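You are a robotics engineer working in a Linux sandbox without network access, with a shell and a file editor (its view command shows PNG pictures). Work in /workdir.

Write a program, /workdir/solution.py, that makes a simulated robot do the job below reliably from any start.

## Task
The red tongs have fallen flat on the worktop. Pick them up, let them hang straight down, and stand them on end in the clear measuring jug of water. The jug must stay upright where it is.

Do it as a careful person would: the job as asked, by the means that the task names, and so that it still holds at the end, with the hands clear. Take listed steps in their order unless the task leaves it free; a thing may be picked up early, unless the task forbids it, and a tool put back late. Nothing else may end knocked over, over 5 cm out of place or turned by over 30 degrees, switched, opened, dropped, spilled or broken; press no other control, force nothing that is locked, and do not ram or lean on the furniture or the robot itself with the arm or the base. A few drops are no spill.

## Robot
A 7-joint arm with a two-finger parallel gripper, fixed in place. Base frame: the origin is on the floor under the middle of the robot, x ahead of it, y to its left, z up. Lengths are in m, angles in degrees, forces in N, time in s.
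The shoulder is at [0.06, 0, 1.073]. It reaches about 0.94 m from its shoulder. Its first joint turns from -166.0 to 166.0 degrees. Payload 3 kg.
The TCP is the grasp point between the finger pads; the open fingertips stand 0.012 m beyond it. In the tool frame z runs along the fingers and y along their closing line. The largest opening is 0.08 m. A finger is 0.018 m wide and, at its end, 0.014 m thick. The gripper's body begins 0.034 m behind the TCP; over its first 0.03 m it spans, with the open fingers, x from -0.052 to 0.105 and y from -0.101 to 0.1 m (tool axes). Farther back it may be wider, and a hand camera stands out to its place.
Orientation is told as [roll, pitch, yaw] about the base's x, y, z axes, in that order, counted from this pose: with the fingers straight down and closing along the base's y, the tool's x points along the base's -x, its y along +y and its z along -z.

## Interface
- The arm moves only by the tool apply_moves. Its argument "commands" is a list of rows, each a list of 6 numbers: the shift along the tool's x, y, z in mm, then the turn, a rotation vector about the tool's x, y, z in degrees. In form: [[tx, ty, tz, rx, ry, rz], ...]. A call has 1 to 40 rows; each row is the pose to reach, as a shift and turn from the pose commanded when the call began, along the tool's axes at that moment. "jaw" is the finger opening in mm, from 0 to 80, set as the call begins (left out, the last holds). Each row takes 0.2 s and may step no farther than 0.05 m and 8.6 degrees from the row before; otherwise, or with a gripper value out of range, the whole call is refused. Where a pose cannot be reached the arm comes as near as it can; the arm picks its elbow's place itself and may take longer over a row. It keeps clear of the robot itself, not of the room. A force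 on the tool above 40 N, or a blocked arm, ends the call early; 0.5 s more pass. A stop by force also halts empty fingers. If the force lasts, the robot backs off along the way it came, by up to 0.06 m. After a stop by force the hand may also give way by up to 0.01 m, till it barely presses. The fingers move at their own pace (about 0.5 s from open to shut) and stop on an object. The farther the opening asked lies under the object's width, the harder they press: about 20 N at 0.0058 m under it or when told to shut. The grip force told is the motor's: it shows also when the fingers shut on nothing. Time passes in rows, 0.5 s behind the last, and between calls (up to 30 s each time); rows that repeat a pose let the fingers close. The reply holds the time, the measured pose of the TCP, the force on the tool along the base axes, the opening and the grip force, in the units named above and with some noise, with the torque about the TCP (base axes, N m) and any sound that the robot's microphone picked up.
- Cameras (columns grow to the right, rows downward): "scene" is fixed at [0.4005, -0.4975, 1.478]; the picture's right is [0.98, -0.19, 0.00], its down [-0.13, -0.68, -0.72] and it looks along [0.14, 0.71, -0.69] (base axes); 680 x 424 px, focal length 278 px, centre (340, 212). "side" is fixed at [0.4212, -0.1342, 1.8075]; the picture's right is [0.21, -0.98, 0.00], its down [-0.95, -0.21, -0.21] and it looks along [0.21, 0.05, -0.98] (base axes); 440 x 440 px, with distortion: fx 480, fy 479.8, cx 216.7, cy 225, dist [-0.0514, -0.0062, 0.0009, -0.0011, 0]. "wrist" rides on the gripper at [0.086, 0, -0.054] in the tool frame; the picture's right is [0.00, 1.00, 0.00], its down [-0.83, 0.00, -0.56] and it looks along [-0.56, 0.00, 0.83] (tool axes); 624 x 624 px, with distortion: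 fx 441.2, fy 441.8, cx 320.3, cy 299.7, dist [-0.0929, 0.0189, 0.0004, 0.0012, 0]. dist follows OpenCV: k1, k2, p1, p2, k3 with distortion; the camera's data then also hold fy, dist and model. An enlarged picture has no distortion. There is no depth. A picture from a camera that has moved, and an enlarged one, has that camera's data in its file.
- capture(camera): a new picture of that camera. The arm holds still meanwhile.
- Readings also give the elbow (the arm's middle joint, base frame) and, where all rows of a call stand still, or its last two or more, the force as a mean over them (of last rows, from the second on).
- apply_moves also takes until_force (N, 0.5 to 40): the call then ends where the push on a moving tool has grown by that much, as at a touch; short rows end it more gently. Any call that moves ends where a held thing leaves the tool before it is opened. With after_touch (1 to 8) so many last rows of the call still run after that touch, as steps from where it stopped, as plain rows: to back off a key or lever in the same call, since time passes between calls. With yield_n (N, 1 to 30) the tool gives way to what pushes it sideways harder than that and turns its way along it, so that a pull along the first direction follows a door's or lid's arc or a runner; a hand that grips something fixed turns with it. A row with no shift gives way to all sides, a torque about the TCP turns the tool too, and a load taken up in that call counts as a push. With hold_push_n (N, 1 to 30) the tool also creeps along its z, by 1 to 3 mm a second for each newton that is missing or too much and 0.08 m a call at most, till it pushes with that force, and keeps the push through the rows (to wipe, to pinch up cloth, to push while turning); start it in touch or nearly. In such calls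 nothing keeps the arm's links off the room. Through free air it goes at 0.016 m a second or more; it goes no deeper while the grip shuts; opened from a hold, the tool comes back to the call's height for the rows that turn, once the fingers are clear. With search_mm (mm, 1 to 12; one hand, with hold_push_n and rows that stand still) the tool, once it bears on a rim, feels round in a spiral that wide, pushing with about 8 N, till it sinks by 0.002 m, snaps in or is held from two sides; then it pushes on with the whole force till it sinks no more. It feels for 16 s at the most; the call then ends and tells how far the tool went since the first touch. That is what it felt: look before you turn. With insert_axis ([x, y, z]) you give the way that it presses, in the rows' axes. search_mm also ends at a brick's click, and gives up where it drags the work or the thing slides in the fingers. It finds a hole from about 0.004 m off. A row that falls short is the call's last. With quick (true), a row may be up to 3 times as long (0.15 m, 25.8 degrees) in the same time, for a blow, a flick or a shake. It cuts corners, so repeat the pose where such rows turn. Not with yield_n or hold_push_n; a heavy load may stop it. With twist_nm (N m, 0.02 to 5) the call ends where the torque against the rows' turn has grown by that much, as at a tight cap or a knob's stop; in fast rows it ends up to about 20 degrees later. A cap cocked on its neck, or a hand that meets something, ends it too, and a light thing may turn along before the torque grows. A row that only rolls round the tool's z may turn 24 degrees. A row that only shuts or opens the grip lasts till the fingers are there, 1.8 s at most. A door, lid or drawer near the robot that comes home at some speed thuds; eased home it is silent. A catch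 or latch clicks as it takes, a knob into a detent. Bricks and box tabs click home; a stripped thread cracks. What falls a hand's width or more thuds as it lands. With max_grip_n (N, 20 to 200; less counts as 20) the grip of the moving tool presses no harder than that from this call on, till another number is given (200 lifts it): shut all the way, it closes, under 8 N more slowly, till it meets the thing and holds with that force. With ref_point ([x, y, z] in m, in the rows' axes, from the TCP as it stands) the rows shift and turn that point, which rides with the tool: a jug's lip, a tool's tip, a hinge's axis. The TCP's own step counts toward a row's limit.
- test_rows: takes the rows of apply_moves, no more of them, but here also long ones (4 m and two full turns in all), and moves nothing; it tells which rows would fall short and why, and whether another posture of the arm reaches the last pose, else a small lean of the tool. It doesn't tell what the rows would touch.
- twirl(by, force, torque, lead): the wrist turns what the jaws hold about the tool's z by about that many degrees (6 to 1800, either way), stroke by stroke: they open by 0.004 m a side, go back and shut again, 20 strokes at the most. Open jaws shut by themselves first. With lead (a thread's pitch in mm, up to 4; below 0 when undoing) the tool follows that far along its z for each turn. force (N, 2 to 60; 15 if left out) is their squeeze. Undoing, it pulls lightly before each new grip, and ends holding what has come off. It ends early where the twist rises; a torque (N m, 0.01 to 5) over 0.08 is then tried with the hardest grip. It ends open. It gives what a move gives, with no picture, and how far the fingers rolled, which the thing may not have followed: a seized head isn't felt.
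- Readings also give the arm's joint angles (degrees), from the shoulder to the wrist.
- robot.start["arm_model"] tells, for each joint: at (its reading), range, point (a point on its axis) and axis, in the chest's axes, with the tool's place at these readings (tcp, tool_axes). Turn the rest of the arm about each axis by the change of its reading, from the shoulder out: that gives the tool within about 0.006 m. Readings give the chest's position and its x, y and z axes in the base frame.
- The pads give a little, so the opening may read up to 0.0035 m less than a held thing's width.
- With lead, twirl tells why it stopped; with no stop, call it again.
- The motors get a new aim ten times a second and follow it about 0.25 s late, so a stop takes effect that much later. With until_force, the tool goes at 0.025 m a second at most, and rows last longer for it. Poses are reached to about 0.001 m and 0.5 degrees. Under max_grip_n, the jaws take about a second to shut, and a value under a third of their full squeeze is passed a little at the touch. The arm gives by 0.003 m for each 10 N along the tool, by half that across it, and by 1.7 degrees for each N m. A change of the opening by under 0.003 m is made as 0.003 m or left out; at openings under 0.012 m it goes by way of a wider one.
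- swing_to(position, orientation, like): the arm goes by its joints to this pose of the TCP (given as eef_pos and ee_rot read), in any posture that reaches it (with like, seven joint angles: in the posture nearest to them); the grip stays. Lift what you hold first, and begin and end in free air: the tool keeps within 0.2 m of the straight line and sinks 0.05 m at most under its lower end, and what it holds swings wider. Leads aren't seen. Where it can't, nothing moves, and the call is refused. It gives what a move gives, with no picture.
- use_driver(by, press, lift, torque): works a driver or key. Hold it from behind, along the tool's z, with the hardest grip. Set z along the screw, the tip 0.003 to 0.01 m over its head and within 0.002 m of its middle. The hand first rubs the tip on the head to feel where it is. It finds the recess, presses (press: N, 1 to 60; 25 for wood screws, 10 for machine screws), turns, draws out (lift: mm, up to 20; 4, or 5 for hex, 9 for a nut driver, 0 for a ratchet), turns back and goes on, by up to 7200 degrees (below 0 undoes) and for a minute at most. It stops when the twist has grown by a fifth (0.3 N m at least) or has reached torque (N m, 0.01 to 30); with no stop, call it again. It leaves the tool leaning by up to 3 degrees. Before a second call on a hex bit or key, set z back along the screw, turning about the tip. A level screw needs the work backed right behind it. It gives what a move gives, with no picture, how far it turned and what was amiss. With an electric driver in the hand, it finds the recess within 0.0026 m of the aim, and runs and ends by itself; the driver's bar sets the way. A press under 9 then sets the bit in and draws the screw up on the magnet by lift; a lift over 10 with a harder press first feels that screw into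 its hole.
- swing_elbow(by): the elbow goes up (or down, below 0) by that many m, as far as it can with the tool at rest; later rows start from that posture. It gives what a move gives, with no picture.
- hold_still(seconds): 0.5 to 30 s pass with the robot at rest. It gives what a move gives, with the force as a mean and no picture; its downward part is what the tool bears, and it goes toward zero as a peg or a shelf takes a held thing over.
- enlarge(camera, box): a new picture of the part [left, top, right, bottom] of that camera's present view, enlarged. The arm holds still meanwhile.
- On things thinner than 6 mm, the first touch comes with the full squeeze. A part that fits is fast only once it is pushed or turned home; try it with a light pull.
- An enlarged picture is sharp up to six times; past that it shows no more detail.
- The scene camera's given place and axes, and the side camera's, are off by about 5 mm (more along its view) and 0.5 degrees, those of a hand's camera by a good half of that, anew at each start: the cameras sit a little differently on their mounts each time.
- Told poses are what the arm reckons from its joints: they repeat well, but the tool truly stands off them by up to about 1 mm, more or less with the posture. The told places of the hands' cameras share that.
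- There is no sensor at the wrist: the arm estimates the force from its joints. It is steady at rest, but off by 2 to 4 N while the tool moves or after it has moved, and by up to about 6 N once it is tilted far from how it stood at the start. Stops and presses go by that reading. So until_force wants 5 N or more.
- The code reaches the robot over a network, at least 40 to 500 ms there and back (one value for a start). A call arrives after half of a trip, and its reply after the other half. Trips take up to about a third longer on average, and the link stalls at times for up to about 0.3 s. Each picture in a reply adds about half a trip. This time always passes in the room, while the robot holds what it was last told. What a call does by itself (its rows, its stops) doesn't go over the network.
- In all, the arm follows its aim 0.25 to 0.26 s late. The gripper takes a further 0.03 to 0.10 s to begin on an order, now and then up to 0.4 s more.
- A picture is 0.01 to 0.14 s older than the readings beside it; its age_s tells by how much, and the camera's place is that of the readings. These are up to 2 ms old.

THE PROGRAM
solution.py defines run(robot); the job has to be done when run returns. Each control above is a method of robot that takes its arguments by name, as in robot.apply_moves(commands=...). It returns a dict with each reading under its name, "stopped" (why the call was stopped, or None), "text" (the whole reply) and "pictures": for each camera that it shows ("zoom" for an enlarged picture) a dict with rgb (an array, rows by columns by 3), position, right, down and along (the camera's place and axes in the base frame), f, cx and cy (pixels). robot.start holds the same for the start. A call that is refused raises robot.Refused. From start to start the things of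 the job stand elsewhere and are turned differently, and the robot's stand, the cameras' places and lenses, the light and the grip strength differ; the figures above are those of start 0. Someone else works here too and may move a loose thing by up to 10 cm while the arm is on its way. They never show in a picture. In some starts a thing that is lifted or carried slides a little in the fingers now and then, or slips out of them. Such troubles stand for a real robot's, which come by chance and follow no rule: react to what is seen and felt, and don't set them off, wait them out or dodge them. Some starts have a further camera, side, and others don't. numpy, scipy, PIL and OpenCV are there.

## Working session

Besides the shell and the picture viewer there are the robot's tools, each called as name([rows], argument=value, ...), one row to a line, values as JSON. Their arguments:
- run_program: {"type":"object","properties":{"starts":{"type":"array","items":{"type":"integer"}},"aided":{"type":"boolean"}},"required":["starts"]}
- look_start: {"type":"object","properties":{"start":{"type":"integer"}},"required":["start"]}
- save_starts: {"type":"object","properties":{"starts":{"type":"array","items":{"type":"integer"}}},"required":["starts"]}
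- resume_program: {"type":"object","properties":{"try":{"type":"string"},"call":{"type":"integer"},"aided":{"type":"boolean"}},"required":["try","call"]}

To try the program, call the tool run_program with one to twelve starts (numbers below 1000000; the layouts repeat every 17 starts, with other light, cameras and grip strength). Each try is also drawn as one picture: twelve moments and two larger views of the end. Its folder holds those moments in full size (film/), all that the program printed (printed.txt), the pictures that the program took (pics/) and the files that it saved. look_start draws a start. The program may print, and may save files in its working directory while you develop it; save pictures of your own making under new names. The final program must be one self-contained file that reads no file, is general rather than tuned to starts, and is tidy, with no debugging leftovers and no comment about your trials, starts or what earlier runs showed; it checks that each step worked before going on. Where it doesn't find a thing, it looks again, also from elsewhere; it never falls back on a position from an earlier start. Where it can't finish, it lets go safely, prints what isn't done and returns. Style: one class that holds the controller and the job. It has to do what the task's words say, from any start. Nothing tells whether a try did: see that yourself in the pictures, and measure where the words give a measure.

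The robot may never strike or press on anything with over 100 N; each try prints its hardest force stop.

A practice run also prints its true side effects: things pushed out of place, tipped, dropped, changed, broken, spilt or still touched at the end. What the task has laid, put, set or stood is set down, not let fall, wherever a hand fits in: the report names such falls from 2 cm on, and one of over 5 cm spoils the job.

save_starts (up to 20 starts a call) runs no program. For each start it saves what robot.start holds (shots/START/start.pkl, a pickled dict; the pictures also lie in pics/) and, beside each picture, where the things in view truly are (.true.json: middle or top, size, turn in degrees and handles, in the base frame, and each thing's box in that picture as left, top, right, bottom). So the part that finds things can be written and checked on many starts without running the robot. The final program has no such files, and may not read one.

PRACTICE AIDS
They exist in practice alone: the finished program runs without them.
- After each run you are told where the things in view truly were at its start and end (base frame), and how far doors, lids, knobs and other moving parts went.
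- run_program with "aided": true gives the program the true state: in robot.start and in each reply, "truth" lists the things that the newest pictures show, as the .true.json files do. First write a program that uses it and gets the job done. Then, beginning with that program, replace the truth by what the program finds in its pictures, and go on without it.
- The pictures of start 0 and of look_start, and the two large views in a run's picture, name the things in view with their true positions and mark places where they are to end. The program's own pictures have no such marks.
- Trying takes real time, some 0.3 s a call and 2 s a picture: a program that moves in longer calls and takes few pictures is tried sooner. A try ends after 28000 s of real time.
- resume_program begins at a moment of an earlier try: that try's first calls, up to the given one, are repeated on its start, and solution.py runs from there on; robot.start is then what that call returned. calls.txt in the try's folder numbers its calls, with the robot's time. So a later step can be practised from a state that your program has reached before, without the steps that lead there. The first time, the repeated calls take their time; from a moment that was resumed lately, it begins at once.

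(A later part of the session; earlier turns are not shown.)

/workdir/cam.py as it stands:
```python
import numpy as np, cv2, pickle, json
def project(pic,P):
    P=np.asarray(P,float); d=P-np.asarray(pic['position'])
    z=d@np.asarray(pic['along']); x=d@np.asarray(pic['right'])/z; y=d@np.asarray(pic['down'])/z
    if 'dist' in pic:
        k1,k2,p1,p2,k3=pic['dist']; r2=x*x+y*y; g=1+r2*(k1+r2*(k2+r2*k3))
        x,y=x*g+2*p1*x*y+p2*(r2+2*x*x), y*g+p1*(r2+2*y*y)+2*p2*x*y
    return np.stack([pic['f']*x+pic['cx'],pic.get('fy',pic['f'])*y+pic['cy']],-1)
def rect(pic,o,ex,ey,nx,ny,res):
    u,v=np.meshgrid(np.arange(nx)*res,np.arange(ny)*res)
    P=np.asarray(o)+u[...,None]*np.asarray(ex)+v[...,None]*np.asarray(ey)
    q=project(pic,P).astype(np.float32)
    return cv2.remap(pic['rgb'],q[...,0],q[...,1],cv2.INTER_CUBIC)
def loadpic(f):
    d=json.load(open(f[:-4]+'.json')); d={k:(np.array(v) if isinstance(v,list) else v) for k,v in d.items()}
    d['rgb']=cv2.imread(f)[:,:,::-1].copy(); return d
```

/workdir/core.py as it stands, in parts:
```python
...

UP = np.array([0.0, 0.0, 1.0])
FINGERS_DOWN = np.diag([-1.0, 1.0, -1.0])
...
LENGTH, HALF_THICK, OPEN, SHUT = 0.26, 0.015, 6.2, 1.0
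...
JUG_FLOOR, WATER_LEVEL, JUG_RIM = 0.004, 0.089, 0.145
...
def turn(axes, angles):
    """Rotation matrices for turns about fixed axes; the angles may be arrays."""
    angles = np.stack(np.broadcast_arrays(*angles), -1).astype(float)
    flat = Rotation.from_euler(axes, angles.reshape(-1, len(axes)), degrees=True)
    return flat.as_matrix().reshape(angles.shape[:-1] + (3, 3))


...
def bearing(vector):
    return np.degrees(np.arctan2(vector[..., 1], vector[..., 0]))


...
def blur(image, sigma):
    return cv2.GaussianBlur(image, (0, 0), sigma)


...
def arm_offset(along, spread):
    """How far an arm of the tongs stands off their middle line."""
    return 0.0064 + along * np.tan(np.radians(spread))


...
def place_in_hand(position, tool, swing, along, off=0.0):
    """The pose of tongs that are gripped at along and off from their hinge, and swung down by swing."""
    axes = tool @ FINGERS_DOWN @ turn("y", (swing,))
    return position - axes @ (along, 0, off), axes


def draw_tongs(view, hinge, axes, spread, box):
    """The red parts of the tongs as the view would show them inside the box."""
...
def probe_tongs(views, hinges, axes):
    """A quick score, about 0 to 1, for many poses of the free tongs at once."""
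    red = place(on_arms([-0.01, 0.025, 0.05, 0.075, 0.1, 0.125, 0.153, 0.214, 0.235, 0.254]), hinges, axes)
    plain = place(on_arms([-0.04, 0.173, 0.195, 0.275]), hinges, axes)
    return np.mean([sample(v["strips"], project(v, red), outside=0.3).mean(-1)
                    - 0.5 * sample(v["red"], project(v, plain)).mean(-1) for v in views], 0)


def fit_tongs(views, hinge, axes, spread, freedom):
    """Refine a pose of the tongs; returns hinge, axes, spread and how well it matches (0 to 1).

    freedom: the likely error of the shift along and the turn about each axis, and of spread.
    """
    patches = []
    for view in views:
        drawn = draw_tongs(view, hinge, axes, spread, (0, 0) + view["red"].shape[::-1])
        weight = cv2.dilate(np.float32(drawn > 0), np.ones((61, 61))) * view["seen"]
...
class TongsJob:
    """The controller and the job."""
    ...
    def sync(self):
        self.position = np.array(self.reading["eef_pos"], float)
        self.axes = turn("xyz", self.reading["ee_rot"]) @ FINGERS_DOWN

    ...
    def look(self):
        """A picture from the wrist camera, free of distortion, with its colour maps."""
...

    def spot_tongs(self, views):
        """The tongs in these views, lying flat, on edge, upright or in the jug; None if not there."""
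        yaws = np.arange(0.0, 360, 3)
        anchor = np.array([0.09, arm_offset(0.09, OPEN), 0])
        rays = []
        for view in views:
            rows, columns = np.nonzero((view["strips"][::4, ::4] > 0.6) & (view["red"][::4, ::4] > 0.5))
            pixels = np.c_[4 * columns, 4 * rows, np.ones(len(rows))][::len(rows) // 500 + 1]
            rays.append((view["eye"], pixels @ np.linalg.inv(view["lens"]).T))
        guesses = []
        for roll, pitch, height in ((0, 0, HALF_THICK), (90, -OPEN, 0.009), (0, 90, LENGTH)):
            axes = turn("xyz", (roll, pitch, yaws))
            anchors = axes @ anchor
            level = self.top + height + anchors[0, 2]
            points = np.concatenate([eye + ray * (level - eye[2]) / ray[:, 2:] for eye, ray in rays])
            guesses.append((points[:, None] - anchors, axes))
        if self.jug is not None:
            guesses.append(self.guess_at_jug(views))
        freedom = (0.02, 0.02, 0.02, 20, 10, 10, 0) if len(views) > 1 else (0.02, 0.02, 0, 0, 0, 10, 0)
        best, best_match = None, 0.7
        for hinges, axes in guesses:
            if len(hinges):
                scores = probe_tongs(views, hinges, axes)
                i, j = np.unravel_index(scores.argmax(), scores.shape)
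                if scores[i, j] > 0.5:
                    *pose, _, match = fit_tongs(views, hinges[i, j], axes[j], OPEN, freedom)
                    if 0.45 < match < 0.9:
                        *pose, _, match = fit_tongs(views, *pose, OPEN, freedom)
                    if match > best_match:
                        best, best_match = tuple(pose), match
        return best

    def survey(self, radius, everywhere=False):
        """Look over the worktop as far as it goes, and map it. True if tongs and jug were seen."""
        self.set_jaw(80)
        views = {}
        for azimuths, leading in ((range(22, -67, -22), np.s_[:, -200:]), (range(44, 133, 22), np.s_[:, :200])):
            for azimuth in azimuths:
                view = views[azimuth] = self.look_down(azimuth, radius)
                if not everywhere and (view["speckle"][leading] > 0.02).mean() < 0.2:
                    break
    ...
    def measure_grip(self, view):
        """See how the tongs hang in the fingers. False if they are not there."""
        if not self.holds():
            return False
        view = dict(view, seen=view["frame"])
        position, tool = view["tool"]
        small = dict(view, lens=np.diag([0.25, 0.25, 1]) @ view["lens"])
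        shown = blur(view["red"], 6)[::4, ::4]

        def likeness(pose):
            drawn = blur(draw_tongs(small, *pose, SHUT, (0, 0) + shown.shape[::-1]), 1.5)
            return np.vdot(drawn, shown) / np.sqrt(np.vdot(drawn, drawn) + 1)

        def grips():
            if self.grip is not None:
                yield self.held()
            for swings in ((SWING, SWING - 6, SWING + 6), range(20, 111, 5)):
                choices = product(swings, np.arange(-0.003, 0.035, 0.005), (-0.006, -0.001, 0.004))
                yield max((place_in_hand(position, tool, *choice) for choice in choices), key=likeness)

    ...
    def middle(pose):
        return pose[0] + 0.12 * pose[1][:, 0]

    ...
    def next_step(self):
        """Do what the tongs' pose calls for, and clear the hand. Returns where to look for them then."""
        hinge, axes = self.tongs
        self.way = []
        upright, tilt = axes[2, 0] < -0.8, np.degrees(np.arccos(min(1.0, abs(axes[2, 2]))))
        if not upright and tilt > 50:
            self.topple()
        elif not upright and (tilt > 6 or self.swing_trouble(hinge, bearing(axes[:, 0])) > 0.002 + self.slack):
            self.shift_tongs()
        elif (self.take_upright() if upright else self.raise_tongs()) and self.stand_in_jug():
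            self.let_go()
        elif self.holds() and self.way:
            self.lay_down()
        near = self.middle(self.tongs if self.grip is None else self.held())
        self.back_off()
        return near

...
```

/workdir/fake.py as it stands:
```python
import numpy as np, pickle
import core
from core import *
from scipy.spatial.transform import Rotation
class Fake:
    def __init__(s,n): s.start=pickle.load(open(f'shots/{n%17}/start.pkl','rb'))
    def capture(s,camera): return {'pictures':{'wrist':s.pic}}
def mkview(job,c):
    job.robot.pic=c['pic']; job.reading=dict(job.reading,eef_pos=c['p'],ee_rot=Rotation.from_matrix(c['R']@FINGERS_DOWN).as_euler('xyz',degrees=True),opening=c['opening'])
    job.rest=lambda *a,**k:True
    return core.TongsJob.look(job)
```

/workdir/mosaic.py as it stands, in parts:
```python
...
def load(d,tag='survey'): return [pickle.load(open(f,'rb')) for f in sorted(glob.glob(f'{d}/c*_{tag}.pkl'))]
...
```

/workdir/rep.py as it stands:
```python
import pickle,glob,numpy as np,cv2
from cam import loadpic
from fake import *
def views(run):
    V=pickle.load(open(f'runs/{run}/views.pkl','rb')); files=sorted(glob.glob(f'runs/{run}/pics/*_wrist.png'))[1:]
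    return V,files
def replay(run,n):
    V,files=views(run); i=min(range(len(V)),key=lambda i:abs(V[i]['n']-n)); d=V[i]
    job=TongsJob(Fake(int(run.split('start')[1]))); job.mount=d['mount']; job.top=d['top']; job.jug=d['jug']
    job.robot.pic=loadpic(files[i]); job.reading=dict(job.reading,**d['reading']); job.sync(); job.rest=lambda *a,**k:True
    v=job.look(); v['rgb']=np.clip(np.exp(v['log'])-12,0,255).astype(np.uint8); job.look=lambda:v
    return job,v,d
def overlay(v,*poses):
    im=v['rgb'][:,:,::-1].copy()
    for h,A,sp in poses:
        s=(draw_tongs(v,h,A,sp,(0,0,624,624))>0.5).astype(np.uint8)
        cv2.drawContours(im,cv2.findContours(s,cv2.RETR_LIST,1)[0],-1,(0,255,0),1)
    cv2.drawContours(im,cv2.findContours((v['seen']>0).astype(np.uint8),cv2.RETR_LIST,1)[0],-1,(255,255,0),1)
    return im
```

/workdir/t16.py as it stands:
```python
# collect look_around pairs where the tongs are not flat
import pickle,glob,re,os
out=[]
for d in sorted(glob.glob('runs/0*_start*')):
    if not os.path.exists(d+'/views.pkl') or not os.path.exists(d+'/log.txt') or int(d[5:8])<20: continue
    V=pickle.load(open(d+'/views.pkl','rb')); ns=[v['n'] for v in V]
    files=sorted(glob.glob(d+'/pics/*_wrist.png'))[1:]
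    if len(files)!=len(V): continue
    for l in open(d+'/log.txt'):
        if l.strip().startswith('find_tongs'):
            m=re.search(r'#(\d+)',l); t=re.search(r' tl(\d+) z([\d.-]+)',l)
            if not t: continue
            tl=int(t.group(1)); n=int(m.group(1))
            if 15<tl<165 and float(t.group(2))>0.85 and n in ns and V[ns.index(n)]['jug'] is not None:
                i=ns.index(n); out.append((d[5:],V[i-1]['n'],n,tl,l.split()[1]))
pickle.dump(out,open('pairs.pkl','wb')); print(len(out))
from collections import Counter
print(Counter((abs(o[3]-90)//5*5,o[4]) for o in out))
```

View /workdir/v/a.png

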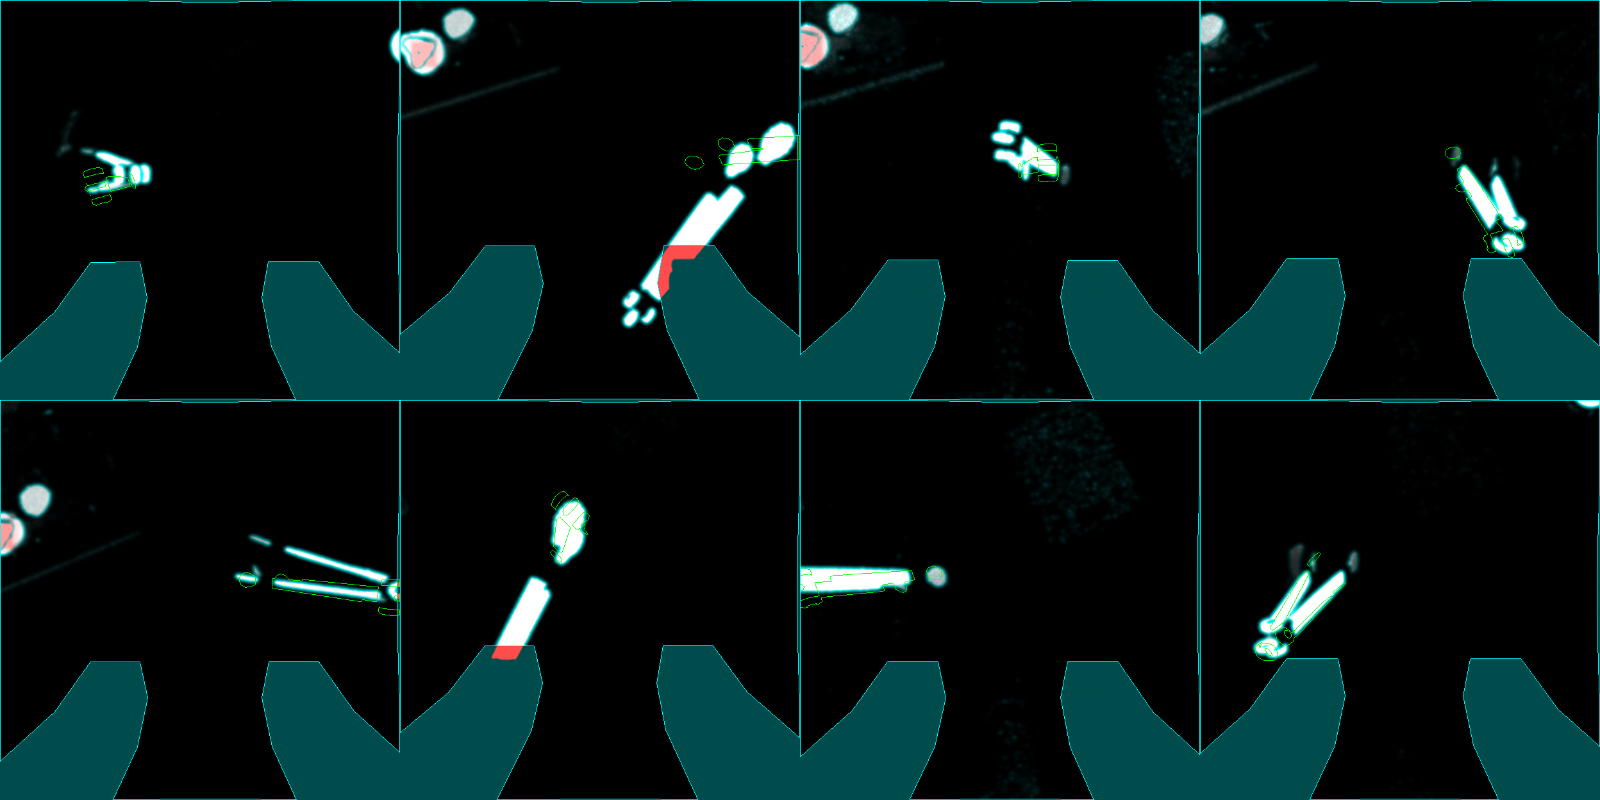

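```bash
cd /workdir; cp core_try.py core.py; python - <<'E'
s=open('core.py').read()
old=s[s.index("        if self.jug is not None:\n            roll, pitch, yaw = np.mgrid[0:180:20"):s.index("    def survey(self")]
new="""        if self.jug is not None:
            scatter = np.random.default_rng(0)
            axes = turn("xyz", scatter.uniform((0, 50, 0), (180, 90, 360), (NS, 3)).T)
            tips = self.jug + JUG_FLOOR * UP + scatter.normal(size=(len(axes), 3)) * (SG, SG, 0)
            guesses.append(((tips - LENGTH * axes[:, :, 0])[None], axes))
        freedom = (0.02, 0.02, 0.02, 20, 10, 10, 0) if len(views) > 1 else (0.02, 0.02, 0, 0, 0, 10, 0)
        best, best_match = None, 0.7
        for hinges, axes in guesses:
            scores = probe_tongs(views, hinges, axes)
            if (scores > 0.5).any():
                rows, columns = np.unravel_index(np.argsort(-scores, None)[:NB], scores.shape)
                guess = likeliest(views, zip(hinges[rows, columns], axes[columns]), OPEN)
                *pose, _, match = fit_tongs(views, *guess, OPEN, freedom)
                if 0.45 < match < 0.9:
                    *pose, _, match = fit_tongs(views, *pose, OPEN, freedom)
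                if match > best_match:
                    best, best_match = tuple(pose), match
        return best

"""
s=s.replace(old,new)
s=s.replace('''def fit_tongs(views''','''def likeliest(views, poses, spread):
    """The pose of the tongs whose coarse drawing matches the views best."""
    small = [dict(view, lens=np.diag([0.25, 0.25, 1]) @ view["lens"]) for view in views]
    shown = [blur(view["red"] * view["seen"], 6)[::4, ::4] for view in views]
    seen = np.array([view["seen"][::4, ::4] for view in views])

    def likeness(pose):
        drawn = seen * [blur(draw_tongs(view, *pose, spread, (0, 0) + shown[0].shape[::-1]), 1.5) for view in small]
        return np.vdot(drawn, shown) / np.sqrt(np.vdot(drawn, drawn) + 1)

    return max(poses, key=likeness)


def fit_tongs(views''',1)
s=s.replace("UP = np.array","import os;NS,SG,NB=eval(os.environ.get('PP','100000,0.035,150'))\nUP = np.array",1)
open('core.py','w').write(s)
E
cat > t17.sh <<'E'
(OMP_NUM_THREADS=1 python t17.py 0 > /tmp/a.txt & OMP_NUM_THREADS=1 python t17.py 1 > /tmp/b.txt; wait); cat /tmp/a.txt /tmp/b.txt | grep -v "lean 9[67]"
E
sh t17.sh
```

```text
032_start159 210 89 False 0.75 err 0.014 lean 50 in False dj 0.07 3.2s
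032_start159 247 89 False NONE 0.66 dj 0.08
032_start159 285 89 False NONE 0.66 dj 0.08
032_start159 339 89 False NONE 0.68 dj 0.07
032_start162 115 99 True 0.90 err 0.016 lean 18 in True dj 0.04 2.6s
033_start173 102 22 False NONE 0.00 dj 0.10
033_start175 114 82 True 0.94 err 0.015 lean 25 in False dj 0.06 1.5s
040_start240 113 90 True 0.94 err 0.016 lean 15 in False dj 0.06 3.2s
048_start134 120 119 False 0.96 err 0.015 lean 30 in False dj 0.06 3.3s
048_start134 234 119 False 0.96 err 0.015 lean 30 in False dj 0.05 2.4s
048_start139 123 112 True 0.96 err 0.015 lean 30 in False dj 0.05 1.5s
40 0.8443090066313743 4
032_start158 208 87 True 0.93 err 0.016 lean 24 in False dj 0.06 3.5s
032_start159 240 89 False NONE 0.68 dj 0.07
032_start159 253 89 False NONE 0.66 dj 0.07
032_start159 333 89 False NONE 0.00 dj 0.07
033_start171 96 70 True 0.92 err 0.015 lean 30 in False dj 0.05 2.7s
048_start134 156 119 False NONE 0.62 dj 0.05
048_start139 95 112 False 0.95 err 0.015 lean 31 in False dj 0.05 1.9s
048_start140 232 81 True 0.94 err 0.017 lean 25 in False dj 0.07 1.5s
39 0.8437645817414309 4
```

```bash
cd /workdir; python - <<'E'
s=open('core.py').read()
s=s.replace("scatter.uniform((0, 50, 0)","scatter.uniform((0, 30, 0)")
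s=s.replace("""            tips = self.jug + JUG_FLOOR * UP + scatter.normal(size=(len(axes), 3)) * (SG, SG, 0)
""","""            tips = self.jug + np.maximum(scatter.normal(size=(len(axes), 3)) * SG, (-1, -1, JUG_FLOOR))
""")
open('core.py','w').write(s)
E
PP="200000,(0.035,0.035,0.04),200" sh t17.sh
```

```text
032_start159 210 89 False NONE 0.71 dj 0.07
032_start159 247 89 False 0.80 err 0.013 lean 60 in False dj 0.08 4.2s
032_start159 285 89 False 0.75 err 0.014 lean 55 in False dj 0.08 4.0s
032_start159 339 89 False 0.95 err 0.018 lean 76 in False dj 0.07 3.8s
032_start162 115 99 True 0.92 err 0.015 lean 18 in True dj 0.04 3.3s
033_start173 102 22 False NONE 0.00 dj 0.10
033_start175 114 82 True 0.94 err 0.015 lean 25 in False dj 0.06 2.2s
040_start240 113 90 True 0.94 err 0.016 lean 15 in False dj 0.06 4.5s
048_start134 120 119 False 0.96 err 0.015 lean 30 in False dj 0.06 4.0s
048_start134 234 119 False 0.96 err 0.015 lean 30 in False dj 0.05 3.0s
048_start139 123 112 True 0.96 err 0.015 lean 30 in False dj 0.05 2.0s
40 0.888197585940361 2
032_start158 208 87 True 0.93 err 0.017 lean 24 in False dj 0.06 4.4s
032_start159 240 89 False 0.96 err 0.018 lean 76 in False dj 0.07 3.9s
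032_start159 253 89 False NONE 0.66 dj 0.07
032_start159 333 89 False 0.92 err 0.019 lean 70 in False dj 0.07 3.1s
033_start171 96 70 True 0.93 err 0.016 lean 30 in False dj 0.05 3.4s
048_start134 156 119 False NONE 0.62 dj 0.05
048_start139 95 112 False 0.90 err 0.015 lean 28 in False dj 0.05 2.5s
048_start140 232 81 True 0.94 err 0.017 lean 25 in False dj 0.07 2.3s
39 0.890950124997359 2
```

```bash
cd /workdir; ls runs/032_start159/film; grep -n "DROP\|SCEN\|STOP" runs/032_start159/log.txt | cut -c1-200; python - <<'E'
from rep import *
ims=[]
for n in (206,210,240):
    j,v,d=replay('032_start159',n); ims.append(cv2.resize(v['rgb'][:,:,::-1],(500,500))); print(d['n'])
cv2.imwrite('v/a.png',np.hstack(ims))
E
```

```text
00_0s.png
01_27s.png
02_54s.png
03_74s.png
04_96s.png
05_127s.png
06_162s.png
07_205s.png
08_253s.png
09_300s.png
10_377s.png
11_457s.png
1:SCEN out
84:  DROP out #129 t189 o15.3 g38 p[0.763 -0.151 1.320] q[8 70 -6 -173] T[0.762 -0.151 1.208] y77 tl90 z1.072
100:    !!STOP 153 apply_moves stopped in row 7: the held thing left the tool; the commanded pose is now the measured one [0.760 -0.171 1.266] F [0.3 0.4 -1.0] o 0.0 None
116:    !!STOP 175 apply_moves stopped in row 5: the held thing left the tool; the commanded pose is now the measured one [0.764 -0.168 1.243] F [-0.4 -1.1 -2.3] o 0.0 None
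141:  !!STOP 202 apply_moves stopped in row 4: the held thing left the tool; the commanded pose is now the measured one [0.685 -0.087 1.292] F [0.4 1.7 0.7] o 0.0 12
207
210
240
```

View /workdir/v/a.png

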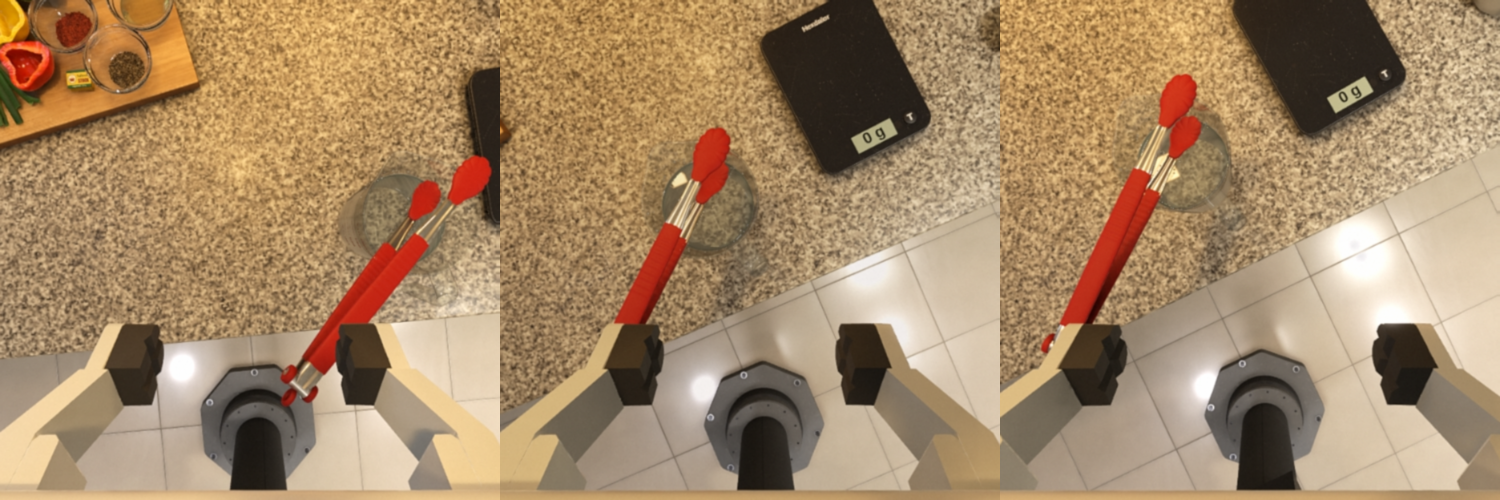

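```bash
cd /workdir; python - <<'E'
s=open('core.py').read()
s=s.replace("import os;NS,SG,NB=eval(os.environ.get('PP','100000,0.035,150'))\n","")
old=s[s.index("            scatter = np.random.default_rng(0)"):s.index("            guesses.append(((tips - LENGTH")]
s=s.replace(old,"""            scatter = np.random.default_rng(0)
            axes = turn("xyz", scatter.uniform((0, 50, 0), (180, 90, 360), (100000, 3)).T)
            tips = scatter.normal(self.jug + JUG_FLOOR * UP, (0.035, 0.035, 0), (len(axes), 3))
""")
s=s.replace("[:NB]","[:150]")
s=s.replace('''"""The tongs in these views, lying flat, on edge, upright or in the jug; None if not there."""''','''"""The tongs in these views, lying flat, on edge, upright, or in or against the jug; None if not there."""''')
old=s[s.index("        small = dict(view, lens=np.diag([0.25, 0.25, 1]) @ view[\"lens\"])\n        shown = blur"):s.index("        def grips():")]
s=s.replace(old,"\n")
s=s.replace("yield max((place_in_hand(position, tool, *choice) for choice in choices), key=likeness)","yield likeliest([view], (place_in_hand(position, tool, *choice) for choice in choices), SHUT)")
s=s.replace("upright, tilt = axes[2, 0] < -0.8, np.degrees","upright, tilt = hinge[2] > self.top + LENGTH / 2, np.degrees")
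open('core.py','w').write(s)
E
diff core_try.py core.py; sh t17.sh
sed -e 's/15<tl<165 and/(tl<=15 or tl>=165) and int(d[5:8])>=36 and/; s/pairs.pkl/pairs_flat.pkl/' t16.py > t16b.py; python t16b.py | cut -c1-300
```

```text
206a207,219
> def likeliest(views, poses, spread):
>     """The pose of the tongs whose coarse drawing matches the views best."""
>     small = [dict(view, lens=np.diag([0.25, 0.25, 1]) @ view["lens"]) for view in views]
>     shown = [blur(view["red"] * view["seen"], 6)[::4, ::4] for view in views]
>     seen = np.array([view["seen"][::4, ::4] for view in views])
> 
>     def likeness(pose):
>         drawn = seen * [blur(draw_tongs(view, *pose, spread, (0, 0) + shown[0].shape[::-1]), 1.5) for view in small]
>         return np.vdot(drawn, shown) / np.sqrt(np.vdot(drawn, drawn) + 1)
> 
>     return max(poses, key=likeness)
> 
> 
514c527
<         """The tongs in these views, lying flat, on edge, upright or in the jug; None if not there."""
---
>         """The tongs in these views, lying flat, on edge, upright, or in or against the jug; None if not there."""
530,533c543,546
<             roll, pitch, yaw = np.mgrid[0:180:20, 62:86:4, 0:360:10].reshape(3, -1)
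<             axes = turn("xyz", (roll, pitch, yaw))
<             tips = self.jug + np.mgrid[-2:3, -2:3, 0:1].reshape(3, -1).T * 0.01 + JUG_FLOOR * UP
<             guesses.append((tips[:, None] - LENGTH * axes[:, :, 0], axes))
---
>             scatter = np.random.default_rng(0)
>             axes = turn("xyz", scatter.uniform((0, 50, 0), (180, 90, 360), (100000, 3)).T)
>             tips = scatter.normal(self.jug + JUG_FLOOR * UP, (0.035, 0.035, 0), (len(axes), 3))
>             guesses.append(((tips - LENGTH * axes[:, :, 0])[None], axes))
537,545c550,558
<             if len(hinges):
<                 scores = probe_tongs(views, hinges, axes)
<                 i, j = np.unravel_index(scores.argmax(), scores.shape)
<                 if scores[i, j] > 0.5:
<                     *pose, _, match = fit_tongs(views, hinges[i, j], axes[j], OPEN, freedom)
<                     if 0.45 < match < 0.9:
<                         *pose, _, match = fit_tongs(views, *pose, OPEN, freedom)
<                     if match > best_match:
<                         best, best_match = tuple(pose), match
---
>             scores = probe_tongs(views, hinges, axes)
>             if (scores > 0.5).any():
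>                 rows, columns = np.unravel_index(np.argsort(-scores, None)[:150], scores.shape)
>                 guess = likeliest(views, zip(hinges[rows, columns], axes[columns]), OPEN)
>                 *pose, _, match = fit_tongs(views, *guess, OPEN, freedom)
>                 if 0.45 < match < 0.9:
>                     *pose, _, match = fit_tongs(views, *pose, OPEN, freedom)
>                 if match > best_match:
>                     best, best_match = tuple(pose), match
607,612d619
<         small = dict(view, lens=np.diag([0.25, 0.25, 1]) @ view["lens"])
<         shown = blur(view["red"], 6)[::4, ::4]
< 
<         def likeness(pose):
<             drawn = blur(draw_tongs(small, *pose, SHUT, (0, 0) + shown.shape[::-1]), 1.5)
<             return np.vdot(drawn, shown) / np.sqrt(np.vdot(drawn, drawn) + 1)
619c626
<                 yield max((place_in_hand(position, tool, *choice) for choice in choices), key=likeness)
---
>                 yield likeliest([view], (place_in_hand(position, tool, *choice) for choice in choices), SHUT)
1012c1019
<         upright, tilt = axes[2, 0] < -0.8, np.degrees(np.arccos(min(1.0, abs(axes[2, 2]))))
---
>         upright, tilt = hinge[2] > self.top + LENGTH / 2, np.degrees(np.arccos(min(1.0, abs(axes[2, 2]))))
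032_start159 210 89 False 0.75 err 0.014 lean 50 in False dj 0.07 3.5s
032_start159 247 89 False NONE 0.66 dj 0.08
032_start159 285 89 False NONE 0.66 dj 0.08
032_start159 339 89 False NONE 0.68 dj 0.07
032_start162 115 99 True 0.90 err 0.016 lean 18 in True dj 0.04 2.7s
033_start173 102 22 False NONE 0.00 dj 0.10
033_start175 114 82 True 0.94 err 0.015 lean 25 in False dj 0.06 1.7s
040_start240 113 90 True 0.94 err 0.016 lean 15 in False dj 0.06 3.5s
048_start134 120 119 False 0.96 err 0.015 lean 30 in False dj 0.06 3.2s
048_start134 234 119 False 0.96 err 0.015 lean 30 in False dj 0.05 2.4s
048_start139 123 112 True 0.96 err 0.015 lean 30 in False dj 0.05 1.6s
40 0.8443090066313743 4
032_start158 208 87 True 0.93 err 0.016 lean 24 in False dj 0.06 3.7s
032_start159 240 89 False NONE 0.68 dj 0.07
032_start159 253 89 False NONE 0.66 dj 0.07
032_start159 333 89 False NONE 0.00 dj 0.07
033_start171 96 70 True 0.92 err 0.015 lean 30 in False dj 0.05 2.7s
048_start134 156 119 False NONE 0.62 dj 0.05
048_start139 95 112 False 0.95 err 0.015 lean 31 in False dj 0.05 1.9s
048_start140 232 81 True 0.94 err 0.017 lean 25 in False dj 0.07 1.7s
39 0.8437645817414309 4
244
Counter({(90, 'True'): 242, (85, 'True'): 2})
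```

```bash
cd /workdir; cat > t19.py <<'E'
import sys,pickle,time
from rep import *
import core, core_v4
P=pickle.load(open('pairs_flat.pkl','rb'))[int(sys.argv[1])::4]
res=[]
for run,a,b,tl,ok in P:
    j,va,d=replay(run,a); j,vb,d=replay(run,b); t=d['truth']['tongs']
    o=core_v4.TongsJob(Fake(0)); o.top,o.jug=j.top,j.jug
    row=[]
    for V in([va,vb],[va]):
        p=j.spot_tongs(V); q=o.spot_tongs(V)
        if p is None or q is None:
            if (p is None)!=(q is None): print(run,b,len(V),'new',p is not None,'old',q is not None)
            row+=[np.nan,np.nan]; continue
        dd=np.linalg.norm(p[0]-q[0]); row+=[dd,np.linalg.norm(j.middle(p)-t['centre'])]
        if dd>0.004: print(run,b,len(V),f'diff {dd:.3f} new {row[-1]:.3f} old {np.linalg.norm(j.middle(q)-t["centre"]):.3f}')
    res.append(row)
r=np.array(res); print(len(r),np.nanmean(r,0),np.nanmax(r,0),np.isnan(r).sum(0))
v=dict(va,red=0*va['red'],strips=0*va['strips']); print(j.spot_tongs([v]),j.spot_tongs([v,v]))
E
(OMP_NUM_THREADS=1 python t19.py 0 > /tmp/a.txt 2>&1 & OMP_NUM_THREADS=1 python t19.py 2 > /tmp/b.txt 2>&1; wait); cat /tmp/a.txt /tmp/b.txt
python - <<'E'
from rep import *
ims=[]
for n in (99,102):
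    j,v,d=replay('033_start173',n); ims.append(cv2.resize(v['rgb'][:,:,::-1],(500,500))); print(d['n'])
cv2.imwrite('v/a.png',np.hstack(ims))
E
grep -v "^ *fit\|jug?" runs/033_start173/log.txt | grep -B4 -A6 "find_tongs False" | cut -c1-200
```

```text
038_start215 33 2 new False old True
038_start215 33 1 diff 0.276 new 0.296 old 0.017
038_start230 47 2 diff 0.339 new 0.296 old 0.016
038_start230 47 1 new False old True
038_start231 76 2 new False old True
038_start231 76 1 new False old True
039_start108 56 2 new False old True
039_start108 56 1 new False old True
039_start120 47 2 diff 0.112 new 0.237 old 0.015
039_start120 47 1 new False old True
039_start121 46 1 new False old True
039_start121 159 2 new False old True
039_start121 159 1 new False old True
039_start121 270 2 new False old True
039_start121 270 1 new False old True
039_start129 30 2 new False old True
039_start129 30 1 new False old True
039_start140 29 2 new False old True
039_start140 29 1 new False old True
039_start147 92 2 new False old True
039_start147 92 1 new False old True
039_start158 137 2 new False old True
039_start158 137 1 new False old True
040_start240 28 1 new False old True
040_start241 190 2 new False old True
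040_start241 190 1 diff 0.491 new 0.301 old 0.016
040_start242 29 1 diff 0.141 new 0.314 old 0.017
040_start242 144 1 new False old True
040_start244 84 1 new False old True
040_start246 34 1 new False old True
040_start247 71 2 new False old True
040_start247 71 1 new False old True
040_start249 51 2 new False old True
040_start249 51 1 new False old True
042_start5004 127 2 new False old True
042_start5004 127 1 diff 0.493 new 0.346 old 0.016
044_start17000 33 1 new False old True
045_start104 28 1 new False old True
045_start106 29 1 new False old True
045_start110 34 1 new False old True
045_start112 29 2 new False old True
045_start112 29 1 diff 0.157 new 0.299 old 0.017
046_start17000 98 2 diff 0.262 new 0.384 old 0.017
046_start17000 98 1 diff 0.357 new 0.364 old 0.016
047_start119 58 2 new False old True
047_start119 58 1 new False old True
047_start121 114 2 new False old True
047_start121 114 1 diff 0.286 new 0.327 old 0.017
047_start123 29 1 new False old True
047_start125 56 1 diff 0.651 new 0.510 old 0.017
047_start130 107 2 new False old True
047_start130 107 1 new False old True
047_start130 229 2 new False old True
047_start130 229 1 diff 0.796 new 0.557 old 0.017
048_start132 30 1 diff 0.428 new 0.369 old 0.016
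048_start133 63 2 new False old True
048_start133 63 1 new False old True
048_start134 54 2 diff 0.331 new 0.338 old 0.017
048_start134 54 1 diff 0.353 new 0.353 old 0.017
048_start135 83 2 diff 0.253 new 0.420 old 0.016
048_start135 83 1 new False old True
048_start137 58 2 diff 0.384 new 0.266 old 0.016
048_start137 58 1 diff 0.394 new 0.277 old 0.016
048_start139 56 2 new False old True
048_start139 56 1 diff 0.493 new 0.325 old 0.017
048_start140 116 2 new False old True
048_start140 116 1 new False old True
048_start141 135 2 new False old True
048_start141 135 1 new False old True
048_start141 255 2 new False old True
048_start141 255 1 new False old True
048_start141 366 2 new False old True
048_start141 366 1 new False old True
61 [0.04563388 0.06637058 0.17140858 0.15921665] [0.38429613 0.41997547 0.79561134 0.55736888] [24 24 30 30]
None None
038_start215 78 2 new False old True
038_start215 78 1 new False old True
038_start231 30 1 new False old True
038_start231 128 2 new False old True
038_start231 128 1 new False old True
039_start108 108 2 new False old True
039_start108 108 1 new False old True
039_start120 104 2 new False old True
039_start120 104 1 new False old True
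039_start121 211 2 new False old True
039_start121 211 1 new False old True
039_start129 76 2 new False old True
039_start129 76 1 new False old True
039_start140 83 2 new False old True
039_start140 83 1 new False old True
039_start147 33 2 new False old True
039_start147 33 1 new False old True
039_start158 76 2 new False old True
039_start158 76 1 new False old True
039_start221 30 2 new False old True
039_start221 30 1 diff 0.545 new 0.319 old 0.016
040_start241 249 2 new False old True
040_start241 249 1 diff 0.479 new 0.290 old 0.016
040_start242 84 2 new False old True
040_start242 84 1 diff 0.535 new 0.395 old 0.016
040_start245 58 1 new False old True
040_start247 29 2 diff 0.320 new 0.247 old 0.018
040_start247 29 1 new False old True
040_start248 34 2 new False old True
040_start248 34 1 diff 0.158 new 0.299 old 0.018
040_start251 28 1 diff 0.432 new 0.374 old 0.016
042_start5004 74 2 new False old True
042_start5004 74 1 new False old True
042_start5004 179 2 new False old True
042_start5004 179 1 diff 0.500 new 0.349 old 0.017
045_start103 30 2 diff 0.273 new 0.228 old 0.017
045_start103 30 1 new False old True
045_start105 29 2 new False old True
045_start105 29 1 new False old True
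045_start109 29 1 new False old True
045_start111 30 2 diff 0.314 new 0.246 old 0.016
045_start111 30 1 new False old True
045_start113 33 2 new False old True
045_start113 33 1 new False old True
046_start17000 33 1 new False old True
046_start17000 157 2 new False old True
046_start17000 157 1 diff 0.524 new 0.330 old 0.015
047_start120 58 1 new False old True
047_start121 57 2 new False old True
047_start122 58 2 new False old True
047_start122 58 1 new False old True
047_start123 76 2 new False old True
047_start123 76 1 new False old True
047_start124 83 2 new False old True
047_start124 83 1 new False old True
047_start126 29 1 new False old True
047_start127 131 2 new False old True
047_start127 131 1 new False old True
047_start129 30 2 new False old True
047_start129 30 1 new False old True
047_start130 55 2 new False old True
047_start130 55 1 new False old True
047_start130 166 1 new False old True
047_start130 293 1 diff 0.532 new 0.428 old 0.017
048_start131 146 2 diff 0.419 new 0.503 old 0.016
048_start131 146 1 new False old True
048_start135 36 2 diff 0.382 new 0.281 old 0.016
048_start136 57 2 new False old True
048_start136 57 1 new False old True
048_start138 56 2 new False old True
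048_start140 58 2 new False old True
048_start140 58 1 new False old True
048_start140 168 2 new False old True
048_start140 168 1 diff 0.467 new 0.329 old 0.016
048_start141 76 2 new False old True
048_start141 76 1 new False old True
048_start141 195 2 new False old True
048_start141 195 1 new False old True
048_start141 307 2 new False old True
048_start141 307 1 new False old True
048_start142 56 1 new False old True
61 [0.05921587 0.06565692 0.16046588 0.13047624] [0.41924495 0.50286883 0.54549038 0.4279934 ] [32 32 35 35]
None None
99
102
    tongs_stayed True h[0.8721 -0.0515 0.9161] e1[-0.84 0.55 -0.00] e3z1.00 yaw146.8 #90 t149 o78.1 g0 p[0.731 0.041 0.932] q[-15 69 2 36] T[0.759 0.004 0.915] y147 tl0 z0.9
  reach_down True  #91 t150 o78.1 g0 p[0.731 0.043 0.931] q[-15 69 2 36] T[0.759 0.004 0.915] y147 tl0 z0.9
shift_tongs None  #93 t153 o3.0 g32 p[0.731 0.043 0.931] q[-15 69 2 36] T[0.752 -0.016 0.927] y155 tl20 z0.9
back_off None  #94 t155 o3.0 g31 p[0.747 0.055 0.996] q[-15 53 2 36] T[0.769 -0.004 0.991] y155 tl20 z0.964
find_tongs False None #102 t168 o3.0 g31 p[0.685 -0.087 1.288] q[-18 106 -3 -178] T[0.653 -0.048 1.254] y-1 tl22 z1.189
  find_tongs True h[0.5697 0.0192 0.9160] e1[1.00 0.02 -0.00] e3z1.00 yaw1.1 #130 t207 o79.5 g0 p[0.605 -0.068 1.287] q[-19 120 -11 -172] T[0.696 0.005 0.915] y1 tl180 z0.9
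survey True top0.8996022139673925 jug[ 0.70936992 -0.13915072  0.89960221] #130 t207 o79.5 g0 p[0.605 -0.068 1.287] q[-19 120 -11 -172] T[0.696 0.005 0.915] y1 tl180 z0.9
  plan_shift  along0.02 tz-0.91 to[0.605 0.084 0.915] spin-26 lift0.03 #130 t207 o79.5 g0 p[0.605 -0.068 1.287] q[-19 120 -11 -172] T[0.696 0.005 0.915] y1 tl180 z0.9
    tongs_stayed True h[0.5676 0.0177 0.9160] e1[1.00 0.02 -0.00] e3z1.00 yaw0.9 #136 t220 o55.7 g0 p[0.589 0.019 1.086] q[-11 131 -30 24] T[0.696 0.005 0.915] y1 tl180 z0.9
    tongs_stayed True h[0.5671 0.0185 0.9160] e1[1.00 0.01 -0.00] e3z1.00 yaw0.8 #139 t226 o55.7 g0 p[0.587 0.018 0.982] q[-11 138 -37 33] T[0.696 0.005 0.915] y1 tl180 z0.9
    tongs_stayed True h[0.5660 0.0192 0.9160] e1[1.00 0.01 -0.00] e3z1.00 yaw0.6 #142 t231 o55.5 g0 p[0.587 0.018 0.927] q[-12 138 -42 40] T[0.696 0.005 0.915] y1 tl180 z0.9
```

View /workdir/v/a.png

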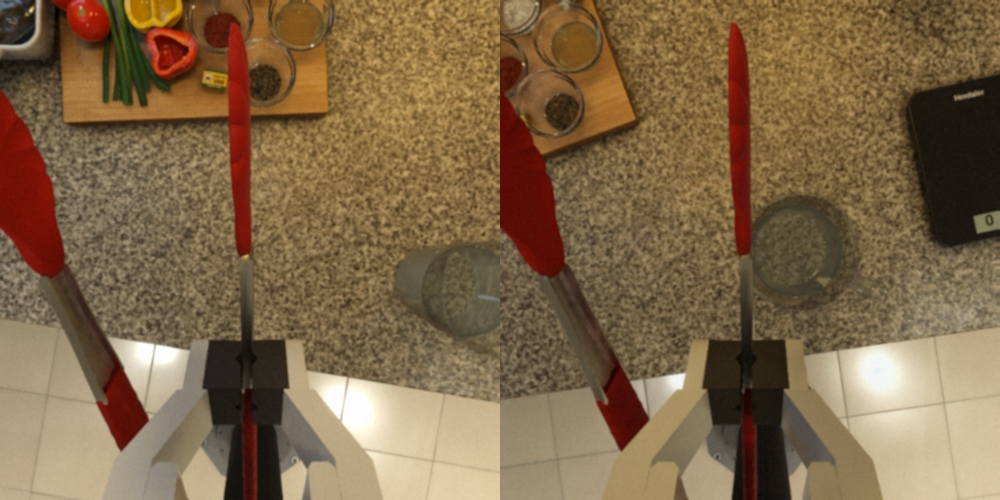

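```bash
cd /workdir; python - <<'E'
s=open('core.py').read()
old=s[s.index("def likeliest("):s.index("def fit_tongs(")]
new='''def likeliest(views, poses, spread):
    """The pose of the tongs whose coarse drawing matches the views best."""
    small = [dict(view, lens=np.diag([0.25, 0.25, 1]) @ view["lens"]) for view in views]
    seen = np.vstack([view["seen"][::4, ::4] for view in views])
    red = np.vstack([blur(view["red"], 6)[::4, ::4] for view in views]) * seen
    box = (0, 0, seen.shape[1], len(seen) // len(views))

    def likeness(pose):
        drawn = blur(np.vstack([draw_tongs(view, *pose, spread, box) for view in small]), 1.5) * seen
        shown = red * cv2.dilate(np.uint8(drawn > 0.05), np.ones((11, 11)))
        return np.vdot(drawn, shown) / np.sqrt(np.vdot(drawn, drawn) * np.vdot(shown, shown) + 1)

    return max(poses, key=likeness)


'''
s=s.replace(old,new)
open('core.py','w').write(s)
E
(OMP_NUM_THREADS=1 python t19.py 0 > /tmp/a.txt 2>&1 & OMP_NUM_THREADS=1 python t19.py 2 > /tmp/b.txt 2>&1; wait); head -20 /tmp/a.txt; head -20 /tmp/b.txt
```

```text
61 [1.19734176e-04 1.66595671e-02 6.46937708e-06 1.65822006e-02] [0.00316902 0.01794086 0.00010777 0.01796533] [0 0 0 0]
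None None
61 [2.04336166e-04 1.66350259e-02 1.56930079e-05 1.65085660e-02] [0.00136488 0.01805637 0.00023538 0.01825625] [0 0 0 0]
None None
```

```bash
cd /workdir; sh t17.sh
```

```text
032_start159 210 89 False NONE 0.67 dj 0.07
032_start159 247 89 False NONE 0.67 dj 0.08
032_start159 285 89 False NONE 0.66 dj 0.08
032_start159 339 89 False NONE 0.66 dj 0.07
032_start162 115 99 True 0.90 err 0.016 lean 18 in True dj 0.04 2.5s
033_start173 102 22 False NONE 0.00 dj 0.10
033_start175 114 82 True 0.94 err 0.015 lean 25 in False dj 0.06 1.6s
040_start240 113 90 True 0.94 err 0.016 lean 15 in False dj 0.06 3.1s
048_start134 120 119 False 0.96 err 0.015 lean 30 in False dj 0.06 2.9s
048_start134 234 119 False 0.96 err 0.015 lean 30 in False dj 0.05 2.2s
048_start139 123 112 True 0.96 err 0.015 lean 30 in False dj 0.05 1.6s
40 0.8255376473069191 5
032_start158 208 87 True 0.93 err 0.016 lean 24 in False dj 0.06 3.3s
032_start159 240 89 False NONE 0.68 dj 0.07
032_start159 253 89 False 0.71 err 0.689 lean 81 in False dj 0.07 2.0s
032_start159 333 89 False NONE 0.00 dj 0.07
033_start171 96 70 True 0.92 err 0.015 lean 30 in False dj 0.05 2.4s
048_start134 156 119 False NONE 0.62 dj 0.05
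048_start139 95 112 False 0.95 err 0.015 lean 31 in False dj 0.05 1.8s
048_start140 232 81 True 0.94 err 0.017 lean 25 in False dj 0.07 1.6s
39 0.8618637063564398 3
```

```bash
cd /workdir; md5sum solution.py core_v4.py core.py; cat > t20.py <<'E'
# best match of wrong poses (far from the true tongs), old finder against new
import sys,pickle,glob
from rep import *
import core, core_v4
runs=sorted(d[5:] for d in glob.glob('runs/04[78]_start*'))[int(sys.argv[1])::2]
out={'new':[],'old':[]}
def tap(mod,store):
    f=mod.fit_tongs
    def g(*a):
        r=f(*a); store.append(r); return r
    mod.fit_tongs=g
fn,fo=[],[]; tap(core,fn); tap(core_v4,fo)
for run in runs:
    V,files=views(run); first=[i for i,v in enumerate(V) if v['top'] is not None][0]; ref=V[first+1]
    t=np.array(V[first+1]['truth']['tongs']['centre']); vs=[]
    for i in range(first):
        j=TongsJob(Fake(0)); j.mount,j.top,j.jug=ref['mount'],ref['top'],ref['jug']
        j.robot.pic=loadpic(files[i]); j.reading=dict(j.reading,**V[i]['reading']); j.sync(); j.rest=lambda *a,**k:True
        vs.append(j.look())
    vs.sort(key=lambda v:bearing(v['eye']))
    o=core_v4.TongsJob(Fake(0)); o.top,o.jug=j.top,j.jug
    for W in [[v] for v in vs]+[list(p) for p in zip(vs,vs[1:])]:
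        for name,job,store in(('new',j,fn),('old',o,fo)):
            store.clear(); job.spot_tongs(W)
            wrong=[r[3] for r in store if np.linalg.norm(job.middle(r)-t)>0.15]
            out[name].append((len(W),max(wrong,default=0)))
for k,v in out.items():
    v=np.array(v)
    for n in(1,2): m=np.sort(v[v[:,0]==n,1]); print(k,n,len(m),np.round(m[-6:],2))
E
(OMP_NUM_THREADS=1 python t20.py 0 > /tmp/a.txt 2>&1 & OMP_NUM_THREADS=1 python t20.py 1 > /tmp/b.txt 2>&1; wait); cat /tmp/a.txt /tmp/b.txt
```

```text
a9b77c74ce2e3498d43c32aefc9ed7c5  solution.py
a9b77c74ce2e3498d43c32aefc9ed7c5  core_v4.py
5b277ddf16601c91cccba46c39286cf2  core.py
new 1 65 [0.67 0.7  0.71 0.71 0.71 0.74]
new 2 53 [0.67 0.68 0.68 0.68 0.69 0.78]
old 1 65 [0.   0.23 0.36 0.44 0.53 0.61]
old 2 53 [0.   0.   0.   0.   0.   0.39]
new 1 64 [0.68 0.7  0.7  0.71 0.72 0.75]
new 2 52 [0.67 0.68 0.69 0.7  0.8  0.82]
old 1 64 [0.   0.   0.   0.53 0.6  0.61]
old 2 52 [0. 0. 0. 0. 0. 0.]
```

```bash
cd /workdir; python - <<'E'
s=open('core.py').read()
a=s.index("    def spot_tongs(self, views):"); b=s.index("    def survey(self")
new='''    def guess_on_worktop(self, views):
        """The likeliest poses for tongs that lie flat, lie on edge or stand upright on the worktop."""
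        yaws = np.arange(0.0, 360, 3)
        anchor = np.array([0.09, arm_offset(0.09, OPEN), 0])
        rays = []
        for view in views:
            rows, columns = np.nonzero((view["strips"][::4, ::4] > 0.6) & (view["red"][::4, ::4] > 0.5))
            pixels = np.c_[4 * columns, 4 * rows, np.ones(len(rows))][::len(rows) // 500 + 1]
            rays.append((view["eye"], pixels @ np.linalg.inv(view["lens"]).T))
        for roll, pitch, height in ((0, 0, HALF_THICK), (90, -OPEN, 0.009), (0, 90, LENGTH)):
            axes = turn("xyz", (roll, pitch, yaws))
            anchors = axes @ anchor
            level = self.top + height + anchors[0, 2]
            points = np.concatenate([eye + ray * (level - eye[2]) / ray[:, 2:] for eye, ray in rays])
            scores = probe_tongs(views, points[:, None] - anchors, axes)
            if (scores > 0.5).any():
                i, j = np.unravel_index(scores.argmax(), scores.shape)
                yield points[i] - anchors[j], axes[j]

    def guess_at_jug(self, views):
        """The likeliest pose for tongs that stand in the jug or lean on it, if there is one."""
        if self.jug is None:
            return
        scatter = np.random.default_rng(0)
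        axes = turn("xyz", scatter.uniform((0, 50, 0), (180, 90, 360), (100000, 3)).T)
        hinges = scatter.normal(self.jug + JUG_FLOOR * UP, (0.035, 0.035, 0), (len(axes), 3)) - LENGTH * axes[:, :, 0]
        scores = probe_tongs(views, hinges, axes)
        if scores.max() > 0.5:
            best = np.argsort(-scores)[:150]
            yield likeliest(views, zip(hinges[best], axes[best]), OPEN)

    def spot_tongs(self, views):
        """Hinge and axes of the tongs in these views; None if they are not there."""
        freedom = (0.02, 0.02, 0.02, 20, 10, 10, 0) if len(views) > 1 else (0.02, 0.02, 0, 0, 0, 10, 0)
        best, best_match = None, 0.7
        for guess in (*self.guess_on_worktop(views), *self.guess_at_jug(views)):
            *pose, _, match = fit_tongs(views, *guess, OPEN, freedom)
            if 0.45 < match < 0.9:
                *pose, _, match = fit_tongs(views, *pose, OPEN, freedom)
            if match > best_match:
                best, best_match = tuple(pose), match
        return best

'''
open('core.py','w').write(s[:a]+new+s[b:])
E
(OMP_NUM_THREADS=1 python t20.py 0 > /tmp/a.txt 2>&1 & OMP_NUM_THREADS=1 python t20.py 1 > /tmp/b.txt 2>&1; wait); cat /tmp/a.txt /tmp/b.txt
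```

```text
new 1 65 [0.   0.23 0.36 0.44 0.53 0.61]
new 2 53 [0.   0.   0.   0.   0.   0.39]
old 1 65 [0.   0.23 0.36 0.44 0.53 0.61]
old 2 53 [0.   0.   0.   0.   0.   0.39]
new 1 64 [0.   0.   0.   0.53 0.6  0.61]
new 2 52 [0. 0. 0. 0. 0. 0.]
old 1 64 [0.   0.   0.   0.53 0.6  0.61]
old 2 52 [0. 0. 0. 0. 0. 0.]
```

```bash
cd /workdir; sh t17.sh; (OMP_NUM_THREADS=1 python t19.py 1 > /tmp/a.txt 2>&1 & OMP_NUM_THREADS=1 python t19.py 3 > /tmp/b.txt 2>&1; wait); head -8 /tmp/a.txt; head -8 /tmp/b.txt
```

```text
032_start159 210 89 False NONE 0.67 dj 0.07
032_start159 247 89 False NONE 0.67 dj 0.08
032_start159 285 89 False NONE 0.66 dj 0.08
032_start159 339 89 False NONE 0.66 dj 0.07
032_start162 115 99 True 0.90 err 0.016 lean 18 in True dj 0.04 2.2s
033_start173 102 22 False NONE 0.00 dj 0.10
033_start175 114 82 True 0.94 err 0.015 lean 25 in False dj 0.06 1.7s
040_start240 113 90 True 0.94 err 0.016 lean 15 in False dj 0.06 3.1s
048_start134 120 119 False 0.96 err 0.015 lean 30 in False dj 0.06 2.6s
048_start134 234 119 False 0.96 err 0.015 lean 30 in False dj 0.05 2.2s
048_start139 123 112 True 0.96 err 0.015 lean 30 in False dj 0.05 1.7s
40 0.825558815896511 5
032_start158 208 87 True 0.93 err 0.016 lean 24 in False dj 0.06 2.8s
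032_start159 240 89 False NONE 0.68 dj 0.07
032_start159 253 89 False NONE 0.66 dj 0.07
032_start159 333 89 False NONE 0.00 dj 0.07
033_start171 96 70 True 0.92 err 0.015 lean 30 in False dj 0.05 2.3s
048_start134 156 119 False NONE 0.63 dj 0.05
048_start139 95 112 False 0.95 err 0.015 lean 31 in False dj 0.05 2.1s
048_start140 232 81 True 0.94 err 0.017 lean 25 in False dj 0.07 1.8s
39 0.8437507840303274 4
61 [0.         0.01655746 0.         0.01647219] [0.         0.01772125 0.         0.01788858] [0 0 0 0]
None None
61 [0.         0.01666791 0.         0.01660786] [0.         0.01830511 0.         0.01865065] [0 0 0 0]
None None
```

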